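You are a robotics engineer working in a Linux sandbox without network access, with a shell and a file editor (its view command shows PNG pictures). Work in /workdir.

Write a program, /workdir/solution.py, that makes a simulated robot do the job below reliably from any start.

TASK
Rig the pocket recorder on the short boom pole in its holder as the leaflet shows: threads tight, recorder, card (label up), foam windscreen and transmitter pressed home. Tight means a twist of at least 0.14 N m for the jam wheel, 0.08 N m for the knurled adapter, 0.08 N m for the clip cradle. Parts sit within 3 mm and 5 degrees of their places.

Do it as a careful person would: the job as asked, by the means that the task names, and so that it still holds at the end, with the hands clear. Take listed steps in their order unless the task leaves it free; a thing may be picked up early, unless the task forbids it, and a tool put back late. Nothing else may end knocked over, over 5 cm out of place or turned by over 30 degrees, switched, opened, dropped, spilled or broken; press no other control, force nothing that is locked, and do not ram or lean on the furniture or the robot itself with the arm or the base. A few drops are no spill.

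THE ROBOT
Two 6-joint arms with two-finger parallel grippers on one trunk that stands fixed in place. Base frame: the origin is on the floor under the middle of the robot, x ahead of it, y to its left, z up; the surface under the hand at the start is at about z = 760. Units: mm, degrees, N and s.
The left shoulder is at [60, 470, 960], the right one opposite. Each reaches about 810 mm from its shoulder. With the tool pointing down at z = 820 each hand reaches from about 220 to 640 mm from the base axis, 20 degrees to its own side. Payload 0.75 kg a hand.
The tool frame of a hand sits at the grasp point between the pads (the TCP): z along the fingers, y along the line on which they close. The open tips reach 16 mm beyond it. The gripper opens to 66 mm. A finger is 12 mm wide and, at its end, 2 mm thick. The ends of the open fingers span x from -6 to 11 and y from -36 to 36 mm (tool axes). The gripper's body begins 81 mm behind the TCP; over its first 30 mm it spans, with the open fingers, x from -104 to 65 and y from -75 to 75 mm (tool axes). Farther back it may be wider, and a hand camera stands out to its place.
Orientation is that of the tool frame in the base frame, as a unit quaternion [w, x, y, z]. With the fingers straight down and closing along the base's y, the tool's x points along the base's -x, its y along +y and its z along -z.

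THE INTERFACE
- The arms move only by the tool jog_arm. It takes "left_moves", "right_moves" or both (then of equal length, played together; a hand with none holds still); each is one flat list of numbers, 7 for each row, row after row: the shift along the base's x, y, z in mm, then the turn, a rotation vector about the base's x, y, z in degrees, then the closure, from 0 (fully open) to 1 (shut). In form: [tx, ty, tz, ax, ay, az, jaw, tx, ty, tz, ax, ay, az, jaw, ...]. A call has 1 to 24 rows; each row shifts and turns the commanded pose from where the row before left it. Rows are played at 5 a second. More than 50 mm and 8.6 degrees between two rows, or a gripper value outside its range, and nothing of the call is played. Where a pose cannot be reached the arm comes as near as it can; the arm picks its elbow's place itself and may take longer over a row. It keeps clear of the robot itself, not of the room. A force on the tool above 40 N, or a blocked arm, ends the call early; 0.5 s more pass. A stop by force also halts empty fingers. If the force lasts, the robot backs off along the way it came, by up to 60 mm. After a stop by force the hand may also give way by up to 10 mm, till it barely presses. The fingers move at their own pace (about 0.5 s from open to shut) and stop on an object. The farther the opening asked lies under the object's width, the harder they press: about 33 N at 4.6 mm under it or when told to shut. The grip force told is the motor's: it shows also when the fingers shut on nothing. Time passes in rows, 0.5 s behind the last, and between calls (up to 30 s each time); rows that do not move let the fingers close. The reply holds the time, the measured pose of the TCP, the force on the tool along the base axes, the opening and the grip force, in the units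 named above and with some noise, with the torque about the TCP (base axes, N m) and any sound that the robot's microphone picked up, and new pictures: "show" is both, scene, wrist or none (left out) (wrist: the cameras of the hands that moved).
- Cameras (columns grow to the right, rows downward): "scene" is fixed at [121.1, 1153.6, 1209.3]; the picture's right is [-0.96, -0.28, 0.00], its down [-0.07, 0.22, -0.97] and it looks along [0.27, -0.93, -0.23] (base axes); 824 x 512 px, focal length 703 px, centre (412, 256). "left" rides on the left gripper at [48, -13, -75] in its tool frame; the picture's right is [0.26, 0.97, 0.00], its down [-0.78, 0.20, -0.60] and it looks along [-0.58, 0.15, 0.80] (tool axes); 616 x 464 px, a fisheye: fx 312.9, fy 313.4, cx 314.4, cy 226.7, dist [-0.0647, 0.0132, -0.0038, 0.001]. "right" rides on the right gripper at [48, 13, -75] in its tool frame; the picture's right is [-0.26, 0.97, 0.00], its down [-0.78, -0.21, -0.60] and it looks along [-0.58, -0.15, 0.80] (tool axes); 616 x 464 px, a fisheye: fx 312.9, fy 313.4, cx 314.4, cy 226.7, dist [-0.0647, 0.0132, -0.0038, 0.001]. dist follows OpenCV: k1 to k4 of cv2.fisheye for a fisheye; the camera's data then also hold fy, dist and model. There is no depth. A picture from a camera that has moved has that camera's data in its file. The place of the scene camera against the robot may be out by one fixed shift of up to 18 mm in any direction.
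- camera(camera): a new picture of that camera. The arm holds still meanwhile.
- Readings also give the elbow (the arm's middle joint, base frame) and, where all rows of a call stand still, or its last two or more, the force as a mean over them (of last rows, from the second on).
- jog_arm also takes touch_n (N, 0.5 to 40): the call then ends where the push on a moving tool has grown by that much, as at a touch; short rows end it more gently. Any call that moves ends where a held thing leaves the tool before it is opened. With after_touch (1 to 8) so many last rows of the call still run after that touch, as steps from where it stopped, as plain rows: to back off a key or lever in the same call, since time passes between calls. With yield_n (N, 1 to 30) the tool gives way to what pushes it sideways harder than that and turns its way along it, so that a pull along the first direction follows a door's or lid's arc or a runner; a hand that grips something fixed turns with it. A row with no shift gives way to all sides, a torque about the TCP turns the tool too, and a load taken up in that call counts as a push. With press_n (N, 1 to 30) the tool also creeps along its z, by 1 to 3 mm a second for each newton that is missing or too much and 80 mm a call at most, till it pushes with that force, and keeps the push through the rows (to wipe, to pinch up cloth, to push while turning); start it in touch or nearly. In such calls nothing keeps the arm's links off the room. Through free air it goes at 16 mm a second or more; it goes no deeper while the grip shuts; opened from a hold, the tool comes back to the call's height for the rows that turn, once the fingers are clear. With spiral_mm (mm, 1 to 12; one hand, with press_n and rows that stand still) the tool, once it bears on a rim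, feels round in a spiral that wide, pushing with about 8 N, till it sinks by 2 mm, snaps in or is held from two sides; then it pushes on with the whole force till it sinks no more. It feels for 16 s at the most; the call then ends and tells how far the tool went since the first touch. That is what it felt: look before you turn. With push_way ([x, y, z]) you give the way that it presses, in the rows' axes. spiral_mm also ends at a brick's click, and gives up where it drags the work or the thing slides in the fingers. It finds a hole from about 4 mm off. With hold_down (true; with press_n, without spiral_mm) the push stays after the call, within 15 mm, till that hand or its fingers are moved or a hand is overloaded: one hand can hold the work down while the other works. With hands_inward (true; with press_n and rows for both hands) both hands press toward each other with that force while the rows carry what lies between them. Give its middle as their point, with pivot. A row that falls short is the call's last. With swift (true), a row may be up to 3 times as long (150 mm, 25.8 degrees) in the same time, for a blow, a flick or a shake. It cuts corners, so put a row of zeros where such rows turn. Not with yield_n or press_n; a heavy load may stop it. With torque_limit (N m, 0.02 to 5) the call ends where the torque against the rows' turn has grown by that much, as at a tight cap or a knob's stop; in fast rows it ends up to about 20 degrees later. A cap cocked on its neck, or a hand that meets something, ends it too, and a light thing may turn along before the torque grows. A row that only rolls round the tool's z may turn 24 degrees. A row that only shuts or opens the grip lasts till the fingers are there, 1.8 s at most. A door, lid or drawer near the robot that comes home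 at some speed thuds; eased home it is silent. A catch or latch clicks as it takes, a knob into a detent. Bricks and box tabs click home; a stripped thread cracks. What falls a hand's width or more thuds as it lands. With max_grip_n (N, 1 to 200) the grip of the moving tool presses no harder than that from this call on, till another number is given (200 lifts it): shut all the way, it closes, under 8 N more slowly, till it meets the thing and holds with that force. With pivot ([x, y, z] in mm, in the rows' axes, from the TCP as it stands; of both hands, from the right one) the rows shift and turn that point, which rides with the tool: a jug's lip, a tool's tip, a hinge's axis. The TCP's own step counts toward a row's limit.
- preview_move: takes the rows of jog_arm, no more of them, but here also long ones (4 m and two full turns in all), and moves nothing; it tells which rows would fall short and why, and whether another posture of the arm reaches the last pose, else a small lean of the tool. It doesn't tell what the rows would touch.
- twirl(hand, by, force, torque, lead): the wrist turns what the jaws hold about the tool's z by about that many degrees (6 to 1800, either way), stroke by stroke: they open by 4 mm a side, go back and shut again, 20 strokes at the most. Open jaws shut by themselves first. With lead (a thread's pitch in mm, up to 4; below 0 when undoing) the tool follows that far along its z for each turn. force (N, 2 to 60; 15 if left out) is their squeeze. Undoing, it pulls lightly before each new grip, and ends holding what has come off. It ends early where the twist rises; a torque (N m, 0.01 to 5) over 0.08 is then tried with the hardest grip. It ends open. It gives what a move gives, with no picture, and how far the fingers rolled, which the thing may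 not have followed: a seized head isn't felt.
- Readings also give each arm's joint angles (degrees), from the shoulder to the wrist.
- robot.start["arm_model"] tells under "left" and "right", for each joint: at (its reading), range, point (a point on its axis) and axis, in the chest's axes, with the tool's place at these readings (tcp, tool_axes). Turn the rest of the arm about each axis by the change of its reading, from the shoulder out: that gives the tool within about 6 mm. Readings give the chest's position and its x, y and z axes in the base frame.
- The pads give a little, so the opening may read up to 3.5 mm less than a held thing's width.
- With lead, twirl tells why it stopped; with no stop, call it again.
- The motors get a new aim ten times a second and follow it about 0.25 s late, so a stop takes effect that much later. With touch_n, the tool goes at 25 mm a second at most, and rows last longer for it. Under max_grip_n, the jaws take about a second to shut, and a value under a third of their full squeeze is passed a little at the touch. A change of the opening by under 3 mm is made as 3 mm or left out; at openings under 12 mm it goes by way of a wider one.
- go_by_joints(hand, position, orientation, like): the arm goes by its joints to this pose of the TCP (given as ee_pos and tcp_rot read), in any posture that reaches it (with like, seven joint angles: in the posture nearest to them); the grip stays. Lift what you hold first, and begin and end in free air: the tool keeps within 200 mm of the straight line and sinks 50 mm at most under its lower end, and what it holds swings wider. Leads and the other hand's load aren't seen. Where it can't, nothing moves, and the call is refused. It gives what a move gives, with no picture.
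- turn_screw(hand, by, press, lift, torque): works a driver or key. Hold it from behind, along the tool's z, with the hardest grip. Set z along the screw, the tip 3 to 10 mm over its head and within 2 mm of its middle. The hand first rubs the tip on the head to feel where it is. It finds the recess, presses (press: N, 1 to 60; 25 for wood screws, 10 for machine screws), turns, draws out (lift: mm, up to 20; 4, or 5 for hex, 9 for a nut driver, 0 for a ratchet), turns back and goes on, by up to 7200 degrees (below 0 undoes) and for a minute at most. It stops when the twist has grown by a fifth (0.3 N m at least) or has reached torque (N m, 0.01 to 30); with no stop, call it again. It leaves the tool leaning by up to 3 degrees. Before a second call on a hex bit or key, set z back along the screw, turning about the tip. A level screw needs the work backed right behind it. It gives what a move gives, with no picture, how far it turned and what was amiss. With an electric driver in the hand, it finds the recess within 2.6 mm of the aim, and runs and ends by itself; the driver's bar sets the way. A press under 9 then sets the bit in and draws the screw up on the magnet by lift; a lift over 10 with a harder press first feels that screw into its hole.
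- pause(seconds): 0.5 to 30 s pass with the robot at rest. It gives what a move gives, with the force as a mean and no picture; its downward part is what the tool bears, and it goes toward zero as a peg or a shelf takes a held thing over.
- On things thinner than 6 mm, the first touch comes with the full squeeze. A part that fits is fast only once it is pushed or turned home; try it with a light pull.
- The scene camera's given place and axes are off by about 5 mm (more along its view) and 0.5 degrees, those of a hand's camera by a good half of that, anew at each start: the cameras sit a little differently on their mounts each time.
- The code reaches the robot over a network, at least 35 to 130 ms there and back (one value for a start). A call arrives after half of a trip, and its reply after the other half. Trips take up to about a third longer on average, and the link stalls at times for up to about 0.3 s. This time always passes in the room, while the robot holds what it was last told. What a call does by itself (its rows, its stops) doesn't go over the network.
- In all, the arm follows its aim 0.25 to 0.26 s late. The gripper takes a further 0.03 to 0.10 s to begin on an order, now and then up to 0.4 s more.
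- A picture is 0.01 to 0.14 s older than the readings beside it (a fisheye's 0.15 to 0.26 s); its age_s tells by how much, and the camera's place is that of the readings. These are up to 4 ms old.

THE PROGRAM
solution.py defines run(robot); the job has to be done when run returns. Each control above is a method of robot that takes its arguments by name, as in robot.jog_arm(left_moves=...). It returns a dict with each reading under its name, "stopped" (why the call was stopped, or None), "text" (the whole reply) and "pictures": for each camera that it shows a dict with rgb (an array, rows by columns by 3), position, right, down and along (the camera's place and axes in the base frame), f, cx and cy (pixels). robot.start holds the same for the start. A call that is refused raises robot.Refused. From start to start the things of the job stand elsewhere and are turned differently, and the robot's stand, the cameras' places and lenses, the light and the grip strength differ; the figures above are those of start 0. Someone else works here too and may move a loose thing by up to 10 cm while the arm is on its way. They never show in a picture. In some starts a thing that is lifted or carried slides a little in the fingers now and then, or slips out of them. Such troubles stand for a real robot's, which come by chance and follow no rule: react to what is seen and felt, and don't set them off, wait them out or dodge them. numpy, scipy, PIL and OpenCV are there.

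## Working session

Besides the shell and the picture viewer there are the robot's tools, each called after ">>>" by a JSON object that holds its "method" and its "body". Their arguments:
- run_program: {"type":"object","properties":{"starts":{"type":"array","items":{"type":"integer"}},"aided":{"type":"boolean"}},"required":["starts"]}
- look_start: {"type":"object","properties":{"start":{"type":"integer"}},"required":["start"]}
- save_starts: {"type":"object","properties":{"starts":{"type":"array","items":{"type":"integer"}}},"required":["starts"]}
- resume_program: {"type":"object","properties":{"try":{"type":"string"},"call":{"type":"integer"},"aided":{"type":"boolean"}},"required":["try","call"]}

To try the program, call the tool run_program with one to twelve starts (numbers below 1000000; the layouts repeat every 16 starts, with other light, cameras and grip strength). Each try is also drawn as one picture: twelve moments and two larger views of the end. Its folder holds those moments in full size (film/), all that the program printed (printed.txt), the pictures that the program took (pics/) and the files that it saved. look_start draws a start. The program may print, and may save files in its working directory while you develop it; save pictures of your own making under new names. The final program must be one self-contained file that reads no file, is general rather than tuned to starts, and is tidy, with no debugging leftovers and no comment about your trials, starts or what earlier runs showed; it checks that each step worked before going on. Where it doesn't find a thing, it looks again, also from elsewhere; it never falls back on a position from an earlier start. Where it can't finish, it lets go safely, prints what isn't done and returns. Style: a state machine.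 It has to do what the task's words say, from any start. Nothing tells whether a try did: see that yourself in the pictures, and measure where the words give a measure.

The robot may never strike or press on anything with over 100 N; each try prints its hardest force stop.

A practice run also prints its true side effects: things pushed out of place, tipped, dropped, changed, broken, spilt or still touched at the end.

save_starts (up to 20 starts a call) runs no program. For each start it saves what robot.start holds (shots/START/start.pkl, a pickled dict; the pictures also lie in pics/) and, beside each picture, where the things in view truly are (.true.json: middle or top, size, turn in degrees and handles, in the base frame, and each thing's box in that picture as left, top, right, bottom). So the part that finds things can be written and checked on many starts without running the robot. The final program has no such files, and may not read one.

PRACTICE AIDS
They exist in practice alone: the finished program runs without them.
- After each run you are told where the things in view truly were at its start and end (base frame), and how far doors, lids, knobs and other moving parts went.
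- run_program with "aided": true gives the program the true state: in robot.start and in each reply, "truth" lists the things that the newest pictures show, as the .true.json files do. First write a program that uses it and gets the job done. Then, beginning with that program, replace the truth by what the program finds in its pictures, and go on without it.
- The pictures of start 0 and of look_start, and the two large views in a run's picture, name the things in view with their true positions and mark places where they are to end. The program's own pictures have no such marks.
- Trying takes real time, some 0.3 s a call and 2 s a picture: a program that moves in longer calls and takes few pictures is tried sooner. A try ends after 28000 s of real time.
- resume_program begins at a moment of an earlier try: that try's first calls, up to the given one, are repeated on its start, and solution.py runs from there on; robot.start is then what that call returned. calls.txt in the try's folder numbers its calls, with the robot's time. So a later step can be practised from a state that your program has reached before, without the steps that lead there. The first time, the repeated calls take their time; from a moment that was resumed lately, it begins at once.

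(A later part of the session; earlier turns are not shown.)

>>> {"method": "run_program", "body": {"starts": [240,241,242,243,244,245,246,247,248,249,250,251]}}

```text
start 240: the program ran to its end; ended at 1600 s after 1044 calls; force stops 0; side effects: none; picture: runs/071_start240/film.png
truly, at the start (base frame, mm): jam wheel middle [437.0, -171.0, 776.0], turned -14.0 degrees; knurled adapter middle [365.0, 81.0, 780.0], turned -100.0 degrees; clip cradle middle [408.0, 174.0, 790.0], turned -81.0 degrees; pocket recorder middle [422.0, -29.0, 786.0], turned -19.0 degrees; recorder card middle [388.0, -380.0, 789.0], turned -90.0 degrees; foam windscreen middle [538.0, -400.0, 792.0], turned -90.0 degrees; plug-in transmitter middle [375.0, -260.0, 779.0], turned -90.0 degrees; short boom pole middle [538.0, 58.0, 821.0], turned -180.0 degrees; work board middle [463.0, -100.0, 773.0], turned -90.0 degrees; leaflet middle [723.0, 184.0, 893.0], turned -88.0 degrees; fur windscreen middle [670.0, -180.0, 812.0], turned 12.0 degrees; level rocker middle [745.0, -213.0, 837.0], turned to -0.0 degrees (shut 0.0, open 8.0)
truly, at the end (base frame, mm): jam wheel middle [540.0, -99.0, 861.0], turned 40.0 degrees; knurled adapter middle [540.0, -99.0, 878.0], turned -161.0 degrees; clip cradle middle [540.0, -97.0, 902.0], turned -180.0 degrees; pocket recorder middle [540.0, -108.0, 918.0], turned 179.0 degrees; recorder card middle [522.0, -131.0, 919.0], turned 89.0 degrees; foam windscreen middle [540.0, -188.0, 918.0], turned 179.0 degrees; plug-in transmitter middle [541.0, -40.0, 922.0], turned 179.0 degrees; rail clamp middle [670.0, -630.0, 798.0], slid to -0.0 (shut -35.0, open 135.0); red wing screw middle [670.0, -687.0, 796.0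], turned to 0.0 degrees (shut 0.0, open 120.0)
truly, parts that move: level rocker turns from 0 (shut) to 8 (open) degrees: -0 at the start, -0 to -0 on the way, -0 at the end; rail clamp slides from -35 (shut) to 135 (open) mm: -0 at the start, -0 to -0 on the way, -0 at the end; red wing screw turns from 0 (shut) to 120 (open) degrees: 0 at the start, 0 to 0 on the way, 0 at the end; clapper stick turns from 0 (shut) to 45 (open) degrees: 0 at the start, 0 to 0 on the way, 0 at the end; cable tie strap turns from 0 (shut) to 80 (open) degrees: -0 at the start, -0 to -0 on the way, -0 at the end; small lock collar turns from 0 (shut) to 120 (open) degrees: 0 at the start, 0 to 0 on the way, 0 at the end; big lock collar turns from 0 (shut) to 120 (open) degrees: 0 at the start, 0 to 0 on the way, 0 at the end; lock wheel turns from 0 (shut) to 180 (open) degrees: 0 at the start, 0 to 0 on the way, 0 at the end
The recorder is rigged.

start 241: the program ran to its end; ended at 1468 s after 942 calls; force stops 0; side effects: none; picture: runs/071_start241/film.png
truly, at the start (base frame, mm): jam wheel middle [395.0, -178.0, 776.0], turned 3.0 degrees; knurled adapter middle [371.0, 249.0, 780.0], turned 47.0 degrees; clip cradle middle [382.0, 147.0, 791.0], turned 16.0 degrees; pocket recorder middle [455.0, -500.0, 786.0], turned 75.0 degrees; recorder card middle [338.0, -380.0, 789.0], turned -90.0 degrees; foam windscreen middle [488.0, -400.0, 792.0], turned -90.0 degrees; plug-in transmitter middle [325.0, -260.0, 779.0], turned -90.0 degrees; short boom pole middle [488.0, 57.0, 821.0], turned 180.0 degrees; work board middle [413.0, -100.0, 773.0], turned -90.0 degrees; fur windscreen middle [633.0, -142.0, 812.0], turned 12.0 degrees; leaflet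 middle [687.0, 222.0, 893.0], turned -88.0 degrees; audio recorder middle [722.0, -174.0, 801.0], turned 12.0 degrees
truly, at the end (base frame, mm): jam wheel middle [490.0, -100.0, 861.0], turned 44.0 degrees; knurled adapter middle [490.0, -100.0, 878.0], turned -176.0 degrees; clip cradle middle [490.0, -97.0, 902.0], turned -180.0 degrees; pocket recorder middle [490.0, -108.0, 918.0], turned -180.0 degrees; recorder card middle [471.0, -132.0, 919.0], turned 90.0 degrees; foam windscreen middle [491.0, -188.0, 918.0], turned -180.0 degrees; plug-in transmitter middle [489.0, -40.0, 922.0], turned -180.0 degrees; rail clamp middle [620.0, -630.0, 798.0], slid to -0.0 (shut -35.0, open 135.0); red wing screw middle [620.0, -687.0, 796.0], turned to 0.0 degrees (shut 0.0, open 120.0); clapperboard middle [666.0, 608.0, 770.0], turned -81.0 degrees
truly, parts that move: rail clamp slides from -35 (shut) to 135 (open) mm: -0 at the start, -0 to -0 on the way, -0 at the end; red wing screw turns from 0 (shut) to 120 (open) degrees: 0 at the start, 0 to 0 on the way, 0 at the end; clapper stick turns from 0 (shut) to 45 (open) degrees: 0 at the start, 0 to 0 on the way, 0 at the end; cable tie strap turns from 0 (shut) to 80 (open) degrees: -0 at the start, -0 to -0 on the way, -0 at the end; big lock collar turns from 0 (shut) to 120 (open) degrees: 0 at the start, 0 to 0 on the way, 0 at the end; small lock collar turns from 0 (shut) to 120 (open) degrees: 0 at the start, 0 to 0 on the way, 0 at the end; lock wheel turns from 0 (shut) to 180 (open) degrees: 0 at the start, 0 to 0 on the way, 0 at the end; record key slides from 0 (shut) to 1 (open) mm: -0 at the start, -0 to -0 on the way, -0 at the end
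The recorder is rigged.

start 242: the program ran to its end; ended at 2128 s after 1406 calls; force stops 0; side effects: none; picture: runs/071_start242/film.png
truly, at the start (base frame, mm): jam wheel middle [328.0, 138.0, 776.0], turned -132.0 degrees; knurled adapter middle [340.0, -85.0, 780.0], turned -173.0 degrees; clip cradle middle [345.0, 280.0, 790.0], turned -90.0 degrees; pocket recorder middle [471.0, -148.0, 786.0], turned 24.0 degrees; recorder card middle [338.0, -280.0, 789.0], turned -90.0 degrees; foam windscreen middle [488.0, -300.0, 792.0], turned -90.0 degrees; plug-in transmitter middle [325.0, -160.0, 779.0], turned -90.0 degrees; short boom pole middle [488.0, 158.0, 821.0], turned -180.0 degrees; work board middle [413.0, 0.0, 773.0], turned -90.0 degrees; leaflet middle [680.0, 311.0, 893.0], turned -87.0 degrees; fur windscreen middle [633.0, -55.0, 812.0], turned 13.0 degrees; level rocker middle [708.0, -86.0, 837.0], turned to -0.0 degrees (shut 0.0, open 8.0)
truly, at the end (base frame, mm): jam wheel middle [490.0, 0.0, 861.0], turned -161.0 degrees; knurled adapter middle [490.0, 0.0, 878.0], turned -167.0 degrees; clip cradle middle [490.0, 3.0, 902.0], turned 179.0 degrees; pocket recorder middle [490.0, -8.0, 918.0], turned 179.0 degrees; recorder card middle [472.0, -32.0, 919.0], turned 89.0 degrees; foam windscreen middle [488.0, -89.0, 918.0], turned 179.0 degrees; plug-in transmitter middle [491.0, 60.0, 922.0], turned 179.0 degrees
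truly, parts that move: level rocker turns from 0 (shut) to 8 (open) degrees: -0 at the start, -0 to -0 on the way, -0 at the end; rail clamp slides from -35 (shut) to 135 (open) mm: -0 at the start, -0 to -0 on the way, -0 at the end; desk stand clutch turns from 0 (shut) to 120 (open) degrees: 0 at the start, 0 to 0 on the way, 0 at the end; desk stand column slides from 0 (shut) to 65 (open) mm: -0 at the start, -0 to -0 on the way, -0 at the end; big lock collar turns from 0 (shut) to 120 (open) degrees: 0 at the start, 0 to 0 on the way, 0 at the end; small lock collar turns from 0 (shut) to 120 (open) degrees: 0 at the start, 0 to 0 on the way, 0 at the end; cable tie strap turns from 0 (shut) to 80 (open) degrees: -0 at the start, -0 to -0 on the way, -0 at the end; lock wheel turns from 0 (shut) to 180 (open) degrees: 0 at the start, 0 to 0 on the way, 0 at the end
start the wheel: the wheel is no longer where it was
start the adapter: the adapter slipped out of the fingers
set in the recorder: the recorder slipped out of the fingers
press the card home: the card is not home
The recorder is rigged.

start 243: the program ran to its end; ended at 1540 s after 956 calls; force stops 0; side effects: none; picture: runs/071_start243/film.png
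truly, at the start (base frame, mm): jam wheel middle [368.0, -124.0, 776.0], turned 106.0 degrees; knurled adapter middle [397.0, -190.0, 780.0], turned 5.0 degrees; clip cradle middle [360.0, 206.0, 791.0], turned -140.0 degrees; pocket recorder middle [391.0, -541.0, 786.0], turned 76.0 degrees; recorder card middle [338.0, -430.0, 789.0], turned -90.0 degrees; foam windscreen middle [488.0, -450.0, 792.0], turned -90.0 degrees; plug-in transmitter middle [325.0, -310.0, 779.0], turned -90.0 degrees; short boom pole middle [488.0, 7.0, 821.0], turned 180.0 degrees; work board middle [413.0, -150.0, 773.0], turned -90.0 degrees; leaflet middle [698.0, 169.0, 893.0], turned -86.0 degrees; fur windscreen middle [657.0, -197.0, 812.0], turned 14.0 degrees
truly, at the end (base frame, mm): jam wheel middle [488.0, -150.0, 861.0], turned -27.0 degrees; knurled adapter middle [488.0, -150.0, 878.0], turned -141.0 degrees; clip cradle middle [488.0, -148.0, 902.0], turned -180.0 degrees; pocket recorder middle [488.0, -159.0, 918.0], turned 180.0 degrees; recorder card middle [469.0, -182.0, 919.0], turned 90.0 degrees; foam windscreen middle [488.0, -239.0, 918.0], turned 180.0 degrees; plug-in transmitter middle [489.0, -91.0, 922.0], turned 180.0 degrees; rail clamp middle [620.0, -680.0, 798.0], slid to -0.0 (shut -35.0, open 135.0)
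truly, parts that move: rail clamp slides from -35 (shut) to 135 (open) mm: -0 at the start, -0 to -0 on the way, -0 at the end; red wing screw turns from 0 (shut) to 120 (open) degrees: 0 at the start, 0 to 0 on the way, 0 at the end; clapper stick turns from 0 (shut) to 45 (open) degrees: 0 at the start, 0 to 0 on the way, 0 at the end; cable tie strap turns from 0 (shut) to 80 (open) degrees: -0 at the start, -0 to -0 on the way, -0 at the end; lock wheel turns from 0 (shut) to 180 (open) degrees: 0 at the start, 0 to 0 on the way, 0 at the end; card flap turns from 0 (shut) to 140 (open) degrees: 0.9 at the start, 0.9 to 0.9 on the way, 0.9 at the end; desk stand clutch turns from 0 (shut) to 120 (open) degrees: 0 at the start, 0 to 0 on the way, 0 at the end; menu key slides from 0 (shut) to 1 (open) mm: -0 at the start, -0 to -0 on the way, -0 at the end
The recorder is rigged.

start 244: the program ran to its end; ended at 1586 s after 1065 calls; force stops 0; side effects: none; picture: runs/071_start244/film.png
truly, at the start (base frame, mm): jam wheel middle [335.0, 183.0, 776.0], turned -141.0 degrees; knurled adapter middle [260.0, 136.0, 780.0], turned 18.0 degrees; clip cradle middle [276.0, 324.0, 791.0], turned -11.0 degrees; pocket recorder middle [414.0, -220.0, 786.0], turned 142.0 degrees; recorder card middle [288.0, -330.0, 789.0], turned -90.0 degrees; foam windscreen middle [438.0, -350.0, 792.0], turned -90.0 degrees; plug-in transmitter middle [275.0, -210.0, 779.0], turned -90.0 degrees; work board middle [363.0, -50.0, 773.0], turned -90.0 degrees; fur windscreen middle [570.0, -73.0, 812.0], turned 12.0 degrees; short boom pole middle [438.0, 107.0, 821.0], turned 180.0 degrees; card flap middle [672.0, -116.0, 836.0], turned to 0.9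 degrees (shut 0.0, open 140.0); audio recorder middle [659.0, -105.0, 801.0], turned 12.0 degrees; lock wheel middle [676.0, -54.0, 800.0], turned to 0.0 degrees (shut 0.0, open 180.0); recorder cradle middle [683.0, -100.0, 800.0], turned 12.0 degrees; microphone cable middle [714.0, 1.0, 810.0]
truly, at the end (base frame, mm): jam wheel middle [439.0, -50.0, 861.0], turned -172.0 degrees; knurled adapter middle [439.0, -50.0, 878.0], turned 30.0 degrees; clip cradle middle [439.0, -48.0, 902.0], turned -180.0 degrees; pocket recorder middle [439.0, -59.0, 918.0], turned -180.0 degrees; recorder card middle [420.0, -82.0, 919.0], turned 90.0 degrees; foam windscreen middle [440.0, -139.0, 918.0], turned -180.0 degrees; plug-in transmitter middle [439.0, 10.0, 922.0], turned -180.0 degrees; rail clamp middle [570.0, -580.0, 798.0], slid to -0.0 (shut -35.0, open 135.0); desk stand clutch middle [610.0, -810.0, 886.0], turned to 0.0 degrees (shut 0.0, open 120.0); desk stand column middle [610.0, -810.0, 868.0], slid to -0.0 (shut 0.0, open 65.0); leaflet middle [624.0, 291.0, 893.0], turned -88.0 degrees
truly, parts that move: card flap turns from 0 (shut) to 140 (open) degrees: 0.9 at the start, 0.9 to 0.9 on the way, 0.9 at the end; lock wheel turns from 0 (shut) to 180 (open) degrees: 0 at the start, 0 to 0 on the way, 0 at the end; rail clamp slides from -35 (shut) to 135 (open) mm: -0 at the start, -0 to -0 on the way, -0 at the end; desk stand clutch turns from 0 (shut) to 120 (open) degrees: 0 at the start, 0 to 0 on the way, 0 at the end; desk stand column slides from 0 (shut) to 65 (open) mm: -0 at the start, -0 to -0 on the way, -0 at the end; cable tie strap turns from 0 (shut) to 80 (open) degrees: -0 at the start, -0 to -0 on the way, -0 at the end; small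 lock collar turns from 0 (shut) to 120 (open) degrees: 0 at the start, 0 to 0 on the way, 0 at the end; level rocker turns from 0 (shut) to 8 (open) degrees: -0 at the start, -0 to -0 on the way, -0 at the end
start the adapter: the adapter is no longer where it was
The recorder is rigged.

start 245: the program ran to its end; ended at 1978 s after 1271 calls; force stops 0; side effects: none; picture: runs/071_start245/film.png
truly, at the start (base frame, mm): jam wheel middle [310.0, 80.0, 776.0], turned -45.0 degrees; knurled adapter middle [401.0, 350.0, 780.0], turned 24.0 degrees; clip cradle middle [346.0, 280.0, 790.0], turned -90.0 degrees; pocket recorder middle [344.0, -36.0, 786.0], turned -72.0 degrees; recorder card middle [338.0, -280.0, 789.0], turned -90.0 degrees; foam windscreen middle [488.0, -300.0, 792.0], turned -90.0 degrees; plug-in transmitter middle [325.0, -160.0, 779.0], turned -90.0 degrees; short boom pole middle [488.0, 157.0, 821.0], turned 180.0 degrees; work board middle [413.0, 0.0, 773.0], turned -90.0 degrees; fur windscreen middle [615.0, -88.0, 812.0], turned 10.0 degrees; leaflet middle [680.0, 275.0, 893.0], turned -90.0 degrees
truly, at the end (base frame, mm): jam wheel middle [490.0, 1.0, 861.0], turned -52.0 degrees; knurled adapter middle [490.0, 1.0, 878.0], turned 152.0 degrees; clip cradle middle [490.0, 4.0, 902.0], turned -180.0 degrees; pocket recorder middle [490.0, -7.0, 918.0], turned 180.0 degrees; recorder card middle [472.0, -31.0, 919.0], turned 90.0 degrees; foam windscreen middle [490.0, -88.0, 918.0], turned 180.0 degrees; plug-in transmitter middle [491.0, 61.0, 922.0], turned 180.0 degrees; rail clamp middle [620.0, -530.0, 798.0], slid to -0.0 (shut -35.0, open 135.0); desk stand clutch middle [660.0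, -760.0, 886.0], turned to 0.0 degrees (shut 0.0, open 120.0); desk stand column middle [660.0, -760.0, 868.0], slid to -0.0 (shut 0.0, open 65.0)
truly, parts that move: rail clamp slides from -35 (shut) to 135 (open) mm: -0 at the start, -0 to -0 on the way, -0 at the end; desk stand clutch turns from 0 (shut) to 120 (open) degrees: 0 at the start, 0 to 0 on the way, 0 at the end; desk stand column slides from 0 (shut) to 65 (open) mm: -0 at the start, -0 to -0 on the way, -0 at the end; big lock collar turns from 0 (shut) to 120 (open) degrees: 0 at the start, 0 to 0 on the way, 0 at the end; small lock collar turns from 0 (shut) to 120 (open) degrees: 0 at the start, 0 to 0 on the way, 0 at the end; cable tie strap turns from 0 (shut) to 80 (open) degrees: -0 at the start, -0 to -0 on the way, -0 at the end; lock wheel turns from 0 (shut) to 180 (open) degrees: 0 at the start, 0 to 0 on the way, 0 at the end; level rocker turns from 0 (shut) to 8 (open) degrees: -0 at the start, -0 to -0 on the way, -0 at the end
start the wheel: the wheel is no longer where it was
set in the recorder: the recorder has slid in the fingers
set in the recorder: the recorder has slid in the fingers
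The recorder is rigged.

start 246: the program ran to its end; ended at 1480 s after 963 calls; force stops 0; side effects: none; picture: runs/071_start246/film.png
truly, at the start (base frame, mm): jam wheel middle [323.0, -220.0, 776.0], turned -96.0 degrees; knurled adapter middle [352.0, 64.0, 780.0], turned 8.0 degrees; clip cradle middle [359.0, 142.0, 790.0], turned -86.0 degrees; pocket recorder middle [469.0, -306.0, 786.0], turned 23.0 degrees; recorder card middle [338.0, -430.0, 789.0], turned -90.0 degrees; foam windscreen middle [488.0, -450.0, 792.0], turned -90.0 degrees; plug-in transmitter middle [325.0, -310.0, 779.0], turned -90.0 degrees; short boom pole middle [488.0, 8.0, 821.0], turned -180.0 degrees; work board middle [413.0, -150.0, 773.0], turned -90.0 degrees; fur windscreen middle [625.0, -177.0, 812.0], turned 11.0 degrees
truly, at the end (base frame, mm): jam wheel middle [490.0, -149.0, 861.0], turned -46.0 degrees; knurled adapter middle [490.0, -149.0, 878.0], turned 165.0 degrees; clip cradle middle [490.0, -147.0, 902.0], turned 180.0 degrees; pocket recorder middle [489.0, -158.0, 918.0], turned 179.0 degrees; recorder card middle [471.0, -181.0, 919.0], turned 89.0 degrees; foam windscreen middle [488.0, -238.0, 918.0], turned 179.0 degrees; plug-in transmitter middle [490.0, -90.0, 922.0], turned 179.0 degrees; rail clamp middle [620.0, -680.0, 798.0], slid to -0.0 (shut -35.0, open 135.0)
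truly, parts that move: rail clamp slides from -35 (shut) to 135 (open) mm: -0 at the start, -0 to -0 on the way, -0 at the end; big lock collar turns from 0 (shut) to 120 (open) degrees: 0 at the start, 0 to 0 on the way, 0 at the end; cable tie strap turns from 0 (shut) to 80 (open) degrees: -0 at the start, -0 to -0 on the way, -0 at the end; small lock collar turns from 0 (shut) to 120 (open) degrees: 0 at the start, 0 to 0 on the way, 0 at the end; lock wheel turns from 0 (shut) to 180 (open) degrees: 0 at the start, 0 to 0 on the way, 0 at the end; desk stand clutch turns from 0 (shut) to 120 (open) degrees: 0 at the start, 0 to 0 on the way, 0 at the end; desk stand column slides from 0 (shut) to 65 (open) mm: -0 at the start, -0 to -0 on the way, -0 at the end; red wing screw turns from 0 (shut) to 120 (open) degrees: 0 at the start, 0 to 0 on the way, 0 at the end
The recorder is rigged.

start 247: the program ran to its end; ended at 1597 s after 1022 calls; force stops 0; side effects: none; picture: runs/071_start247/film.png
truly, at the start (base frame, mm): jam wheel middle [325.0, 307.0, 776.0], turned -74.0 degrees; knurled adapter middle [328.0, 252.0, 780.0], turned -84.0 degrees; clip cradle middle [361.0, 25.0, 791.0], turned 137.0 degrees; pocket recorder middle [416.0, -212.0, 786.0], turned -152.0 degrees; recorder card middle [338.0, -330.0, 789.0], turned -90.0 degrees; foam windscreen middle [488.0, -350.0, 792.0], turned -90.0 degrees; plug-in transmitter middle [325.0, -210.0, 779.0], turned -90.0 degrees; short boom pole middle [488.0, 107.0, 821.0], turned 180.0 degrees; work board middle [413.0, -50.0, 773.0], turned -90.0 degrees; fur windscreen middle [617.0, -95.0, 812.0], turned 10.0 degrees; level rocker middle [690.0, -130.0, 837.0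], turned to -0.0 degrees (shut 0.0, open 8.0); leaflet middle [680.0, 268.0, 893.0], turned -90.0 degrees; audio recorder middle [705.0, -129.0, 801.0], turned 10.0 degrees; card flap middle [718.0, -140.0, 836.0], turned to 0.9 degrees (shut 0.0, open 140.0)
truly, at the end (base frame, mm): jam wheel middle [489.0, -50.0, 861.0], turned -12.0 degrees; knurled adapter middle [489.0, -50.0, 878.0], turned -2.0 degrees; clip cradle middle [489.0, -48.0, 902.0], turned -179.0 degrees; pocket recorder middle [489.0, -59.0, 918.0], turned -180.0 degrees; recorder card middle [471.0, -82.0, 919.0], turned 91.0 degrees; foam windscreen middle [490.0, -139.0, 918.0], turned -180.0 degrees; plug-in transmitter middle [489.0, 9.0, 922.0], turned -180.0 degrees; rail clamp middle [620.0, -580.0, 798.0], slid to -0.0 (shut -35.0, open 135.0); red wing screw middle [620.0, -637.0, 796.0], turned to 0.0 degrees (shut 0.0, open 120.0); desk stand clutch middle [660.0, -810.0, 886.0], turned to 0.0 degrees (shut 0.0, open 120.0); desk stand column middle [660.0, -810.0, 868.0], slid to -0.0 (shut 0.0, open 65.0)
truly, parts that move: level rocker turns from 0 (shut) to 8 (open) degrees: -0 at the start, -0 to -0 on the way, -0 at the end; card flap turns from 0 (shut) to 140 (open) degrees: 0.9 at the start, 0.9 to 0.9 on the way, 0.9 at the end; rail clamp slides from -35 (shut) to 135 (open) mm: -0 at the start, -0 to -0 on the way, -0 at the end; red wing screw turns from 0 (shut) to 120 (open) degrees: 0 at the start, 0 to 0 on the way, 0 at the end; clapper stick turns from 0 (shut) to 45 (open) degrees: 0 at the start, 0 to 0 on the way, 0 at the end; lock wheel turns from 0 (shut) to 180 (open) degrees: 0 at the start, 0 to 0 on the way, 0 at the end; cable tie strap turns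 from 0 (shut) to 80 (open) degrees: -0 at the start, -0 to -0 on the way, -0 at the end; record key slides from 0 (shut) to 1 (open) mm: -0 at the start, -0 to -0 on the way, -0 at the end
The recorder is rigged.

start 248: the program ran to its end; ended at 1713 s after 1043 calls; force stops 0; side effects: none; picture: runs/071_start248/film.png
truly, at the start (base frame, mm): jam wheel middle [312.0, 169.0, 776.0], turned -129.0 degrees; knurled adapter middle [401.0, 97.0, 780.0], turned -113.0 degrees; clip cradle middle [356.0, 303.0, 791.0], turned -153.0 degrees; pocket recorder middle [449.0, -101.0, 786.0], turned -105.0 degrees; recorder card middle [338.0, -180.0, 789.0], turned -90.0 degrees; foam windscreen middle [488.0, -200.0, 792.0], turned -90.0 degrees; plug-in transmitter middle [325.0, -60.0, 779.0], turned -90.0 degrees; short boom pole middle [488.0, 257.0, 821.0], turned 180.0 degrees; work board middle [413.0, 100.0, 773.0], turned -90.0 degrees; leaflet middle [690.0, 424.0, 893.0], turned -86.0 degrees
truly, at the end (base frame, mm): jam wheel middle [491.0, 99.0, 861.0], turned 127.0 degrees; knurled adapter middle [491.0, 99.0, 878.0], turned -95.0 degrees; clip cradle middle [491.0, 101.0, 902.0], turned -180.0 degrees; pocket recorder middle [491.0, 90.0, 918.0], turned -180.0 degrees; recorder card middle [473.0, 67.0, 919.0], turned 90.0 degrees; foam windscreen middle [491.0, 10.0, 918.0], turned -180.0 degrees; plug-in transmitter middle [490.0, 158.0, 922.0], turned -180.0 degrees; desk stand clutch middle [660.0, -660.0, 886.0], turned to 0.0 degrees (shut 0.0, open 120.0); red wing screw middle [620.0, -487.0, 796.0], turned to 0.0 degrees (shut 0.0, open 120.0); desk stand column middle [660.0, -660.0, 868.0], slid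 to -0.0 (shut 0.0, open 65.0); rail clamp middle [620.0, -430.0, 798.0], slid to -0.0 (shut -35.0, open 135.0); short boom pole middle [490.0, 256.0, 821.0], turned -180.0 degrees; leaflet middle [690.0, 424.0, 893.0], turned -86.0 degrees; desk stand middle [660.0, -660.0, 816.0], turned -90.0 degrees
truly, parts that move: desk stand clutch turns from 0 (shut) to 120 (open) degrees: 0 at the start, 0 to 0 on the way, 0 at the end; rail clamp slides from -35 (shut) to 135 (open) mm: -0 at the start, -0 to -0 on the way, -0 at the end; clapper stick turns from 0 (shut) to 45 (open) degrees: 0 at the start, 0 to 0 on the way, 0 at the end; card flap turns from 0 (shut) to 140 (open) degrees: 0.9 at the start, 0.9 to 0.9 on the way, 0.9 at the end; record key slides from 0 (shut) to 1 (open) mm: -0 at the start, -0 to -0 on the way, -0 at the end; play key slides from 0 (shut) to 1 (open) mm: -0 at the start, -0 to -0 on the way, -0 at the end; stop key slides from 0 (shut) to 1 (open) mm: -0 at the start, -0 to -0 on the way, -0 at the end; lock wheel turns from 0 (shut) to 180 (open) degrees: 0 at the start, 0 to 0 on the way, 0 at the end
press the card home: the card is not home
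The recorder is rigged.

start 249: the program ran to its end; ended at 1322 s after 866 calls; force stops 0; side effects: none; picture: runs/071_start249/film.png
truly, at the start (base frame, mm): jam wheel middle [324.0, -268.0, 776.0], turned 143.0 degrees; knurled adapter middle [305.0, -195.0, 780.0], turned 99.0 degrees; clip cradle middle [312.0, 143.0, 791.0], turned -40.0 degrees; pocket recorder middle [398.0, -386.0, 786.0], turned 71.0 degrees; recorder card middle [288.0, -480.0, 789.0], turned -90.0 degrees; foam windscreen middle [438.0, -500.0, 792.0], turned -90.0 degrees; plug-in transmitter middle [275.0, -360.0, 779.0], turned -90.0 degrees; short boom pole middle [438.0, -43.0, 821.0], turned 180.0 degrees; fur windscreen middle [565.0, -288.0, 812.0], turned 10.0 degrees; work board middle [363.0, -200.0, 773.0], turned -90.0 degrees; card flap middle [665.0, -333.0, 836.0], turned to 0.9 degrees (shut 0.0, open 140.0); record key middle [660.0, -346.0, 821.0], slid to -0.0 (shut 0.0, open 1.0); audio recorder middle [653.0, -322.0, 801.0], turned 10.0 degrees; play key middle [659.0, -346.0, 801.0], slid to -0.0 (shut 0.0, open 1.0); stop key middle [658.0, -346.0, 781.0], slid to -0.0 (shut 0.0, open 1.0); recorder cradle middle [677.0, -317.0, 800.0], turned 10.0 degrees
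truly, at the end (base frame, mm): jam wheel middle [439.0, -200.0, 861.0], turned 112.0 degrees; knurled adapter middle [439.0, -200.0, 878.0], turned 141.0 degrees; clip cradle middle [439.0, -197.0, 902.0], turned 180.0 degrees; pocket recorder middle [439.0, -208.0, 918.0], turned 180.0 degrees; recorder card middle [421.0, -232.0, 919.0], turned 90.0 degrees; foam windscreen middle [439.0, -289.0, 918.0], turned 180.0 degrees; plug-in transmitter middle [439.0, -140.0, 922.0], turned 180.0 degrees; rail clamp middle [570.0, -730.0, 798.0], slid to -0.0 (shut -35.0, open 135.0); clapperboard middle [620.0, 461.0, 770.0], turned -83.0 degrees; fur windscreen middle [565.0, -288.0, 812.0], turned 10.0 degrees
truly, parts that move: card flap turns from 0 (shut) to 140 (open) degrees: 0.9 at the start, 0.9 to 0.9 on the way, 0.9 at the end; record key slides from 0 (shut) to 1 (open) mm: -0 at the start, -0 to -0 on the way, -0 at the end; play key slides from 0 (shut) to 1 (open) mm: -0 at the start, -0 to -0 on the way, -0 at the end; stop key slides from 0 (shut) to 1 (open) mm: -0 at the start, -0 to -0 on the way, -0 at the end; rail clamp slides from -35 (shut) to 135 (open) mm: -0 at the start, -0 to -0 on the way, -0 at the end; clapper stick turns from 0 (shut) to 45 (open) degrees: 0 at the start, 0 to 0 on the way, 0 at the end; big lock collar turns from 0 (shut) to 120 (open) degrees: 0 at the start, 0 to 0 on the way, 0 at the end; small lock collar turns from 0 (shut) to 120 (open) degrees: 0 at the start, 0 to 0 on the way, 0 at the end
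The recorder is rigged.

start 250: the program ran to its end; ended at 1366 s after 900 calls; force stops 0; side effects: none; picture: runs/071_start250/film.png
truly, at the start (base frame, mm): jam wheel middle [312.0, -226.0, 776.0], turned -165.0 degrees; knurled adapter middle [267.0, -158.0, 780.0], turned 52.0 degrees; clip cradle middle [338.0, 187.0, 791.0], turned 3.0 degrees; pocket recorder middle [373.0, -333.0, 786.0], turned -9.0 degrees; recorder card middle [288.0, -430.0, 789.0], turned -90.0 degrees; foam windscreen middle [438.0, -450.0, 792.0], turned -90.0 degrees; plug-in transmitter middle [275.0, -310.0, 779.0], turned -90.0 degrees; short boom pole middle [438.0, 8.0, 821.0], turned -180.0 degrees; work board middle [363.0, -150.0, 773.0], turned -90.0 degrees; leaflet middle [625.0, 139.0, 893.0], turned -89.0 degrees; fur windscreen middle [565.0, -225.0, 812.0], turned 11.0 degrees; card flap middle [666.0, -269.0, 836.0], turned to 0.9 degrees (shut 0.0, open 140.0); cable tie strap middle [714.0, -123.0, 806.0], turned to -0.0 degrees (shut 0.0, open 80.0); lock wheel middle [671.0, -206.0, 800.0], turned to 0.0 degrees (shut 0.0, open 180.0); microphone cable middle [710.0, -152.0, 810.0]; audio recorder middle [654.0, -258.0, 801.0], turned 11.0 degrees
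truly, at the end (base frame, mm): jam wheel middle [439.0, -150.0, 861.0], turned 2.0 degrees; knurled adapter middle [439.0, -150.0, 878.0], turned 156.0 degrees; clip cradle middle [439.0, -147.0, 902.0], turned -180.0 degrees; pocket recorder middle [439.0, -158.0, 918.0], turned 180.0 degrees; recorder card middle [420.0, -182.0, 919.0], turned 90.0 degrees; foam windscreen middle [439.0, -239.0, 918.0], turned 180.0 degrees; plug-in transmitter middle [439.0, -90.0, 922.0], turned 179.0 degrees; rail clamp middle [570.0, -680.0, 798.0], slid to -0.0 (shut -35.0, open 135.0); clapperboard middle [609.0, 525.0, 770.0], turned -82.0 degrees
truly, parts that move: card flap turns from 0 (shut) to 140 (open) degrees: 0.9 at the start, 0.9 to 0.9 on the way, 0.9 at the end; cable tie strap turns from 0 (shut) to 80 (open) degrees: -0 at the start, -0 to -0 on the way, -0 at the end; lock wheel turns from 0 (shut) to 180 (open) degrees: 0 at the start, 0 to 0 on the way, 0 at the end; rail clamp slides from -35 (shut) to 135 (open) mm: -0 at the start, -0 to -0 on the way, -0 at the end; small lock collar turns from 0 (shut) to 120 (open) degrees: 0 at the start, 0 to 0 on the way, 0 at the end; clapper stick turns from 0 (shut) to 45 (open) degrees: 0 at the start, 0 to 0 on the way, 0 at the end; red wing screw turns from 0 (shut) to 120 (open) degrees: 0 at the start, 0 to 0 on the way, 0 at the end; desk stand clutch turns from 0 (shut) to 120 (open) degrees: 0 at the start, 0 to 0 on the way, 0 at the end
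The recorder is rigged.

start 251: the program ran to its end; ended at 1435 s after 902 calls; force stops 0; side effects: none; picture: runs/071_start251/film.png
truly, at the start (base frame, mm): jam wheel middle [293.0, -74.0, 776.0], turned -134.0 degrees; knurled adapter middle [325.0, -160.0, 780.0], turned -6.0 degrees; clip cradle middle [284.0, 64.0, 790.0], turned -56.0 degrees; pocket recorder middle [380.0, -334.0, 786.0], turned -177.0 degrees; recorder card middle [288.0, -480.0, 789.0], turned -90.0 degrees; foam windscreen middle [438.0, -500.0, 792.0], turned -90.0 degrees; plug-in transmitter middle [275.0, -360.0, 779.0], turned -90.0 degrees; clapperboard middle [600.0, 476.0, 770.0], turned -81.0 degrees; fur windscreen middle [572.0, -275.0, 812.0], turned 12.0 degrees; work board middle [363.0, -200.0, 773.0], turned -90.0 degrees; clapper stick middle [708.0, 493.0, 769.0], turned to 0.0 degrees (shut 0.0, open 45.0); card flap middle [674.0, -317.0, 836.0], turned to 0.9 degrees (shut 0.0, open 140.0); record key middle [669.0, -329.0, 821.0], slid to -0.0 (shut 0.0, open 1.0); audio recorder middle [661.0, -306.0, 801.0], turned 12.0 degrees; play key middle [668.0, -329.0, 801.0], slid to -0.0 (shut 0.0, open 1.0); stop key middle [667.0, -329.0, 781.0], slid to -0.0 (shut 0.0, open 1.0)
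truly, at the end (base frame, mm): jam wheel middle [440.0, -200.0, 861.0], turned 115.0 degrees; knurled adapter middle [440.0, -200.0, 878.0], turned -64.0 degrees; clip cradle middle [440.0, -197.0, 902.0], turned 180.0 degrees; pocket recorder middle [440.0, -209.0, 918.0], turned 180.0 degrees; recorder card middle [421.0, -232.0, 919.0], turned 90.0 degrees; foam windscreen middle [439.0, -289.0, 918.0], turned 180.0 degrees; plug-in transmitter middle [440.0, -140.0, 922.0], turned 180.0 degrees; rail clamp middle [570.0, -730.0, 798.0], slid to -0.0 (shut -35.0, open 135.0); clapperboard middle [600.0, 476.0, 770.0], turned -81.0 degrees; red wing screw middle [570.0, -787.0, 796.0], turned to 0.0 degrees (shut 0.0, open 120.0); fur windscreen middle [572.0, -275.0, 812.0], turned 12.0 degrees; work board middle [363.0, -200.0, 773.0], turned -90.0 degrees; level rocker middle [646.0, -307.0, 837.0], turned to -0.0 degrees (shut 0.0, open 8.0)
truly, parts that move: clapper stick turns from 0 (shut) to 45 (open) degrees: 0 at the start, 0 to 0 on the way, 0 at the end; card flap turns from 0 (shut) to 140 (open) degrees: 0.9 at the start, 0.9 to 0.9 on the way, 0.9 at the end; record key slides from 0 (shut) to 1 (open) mm: -0 at the start, -0 to -0 on the way, -0 at the end; play key slides from 0 (shut) to 1 (open) mm: -0 at the start, -0 to -0 on the way, -0 at the end; stop key slides from 0 (shut) to 1 (open) mm: -0 at the start, -0 to -0 on the way, -0 at the end; rail clamp slides from -35 (shut) to 135 (open) mm: -0 at the start, -0 to -0 on the way, -0 at the end; red wing screw turns from 0 (shut) to 120 (open) degrees: 0 at the start, 0 to 0 on the way, 0 at the end; big lock collar turns from 0 (shut) to 120 (open) degrees: 0 at the start, 0 to 0 on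 the way, 0 at the end
start the adapter: the adapter slipped out of the fingers
The recorder is rigged.
```

View /workdir/runs/071_start242/film.png

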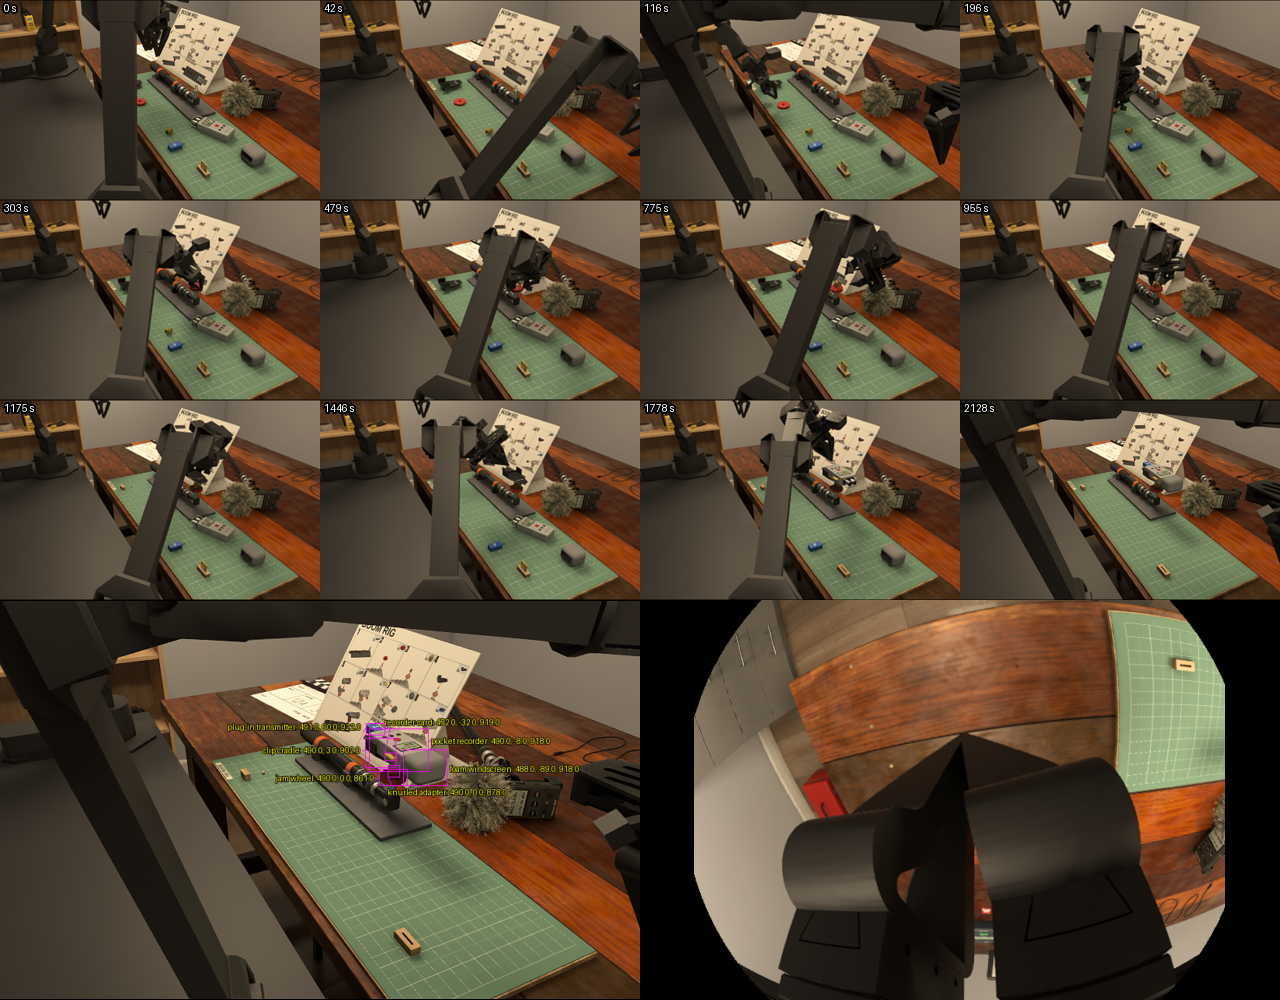

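```bash
cd /workdir; ls runs/071_start242 runs/071_start242/film; ls runs/071_start242/pics | tail -8; cat runs/071_start242/printed.txt
```

```text
runs/071_start242:
calls.txt
film
film.png
pics
printed.txt
solution.py

runs/071_start242/film:
00_0s.png
01_42s.png
02_116s.png
03_196s.png
04_303s.png
05_479s.png
06_775s.png
07_955s.png
08_1175s.png
09_1446s.png
10_1778s.png
11_2128s.png
889_right.json
889_right.png
898_right.json
898_right.png
901_right.json
901_right.png
904_right.json
904_right.png
start the wheel: the wheel is no longer where it was
start the adapter: the adapter slipped out of the fingers
set in the recorder: the recorder slipped out of the fingers
press the card home: the card is not home
The recorder is rigged.
```

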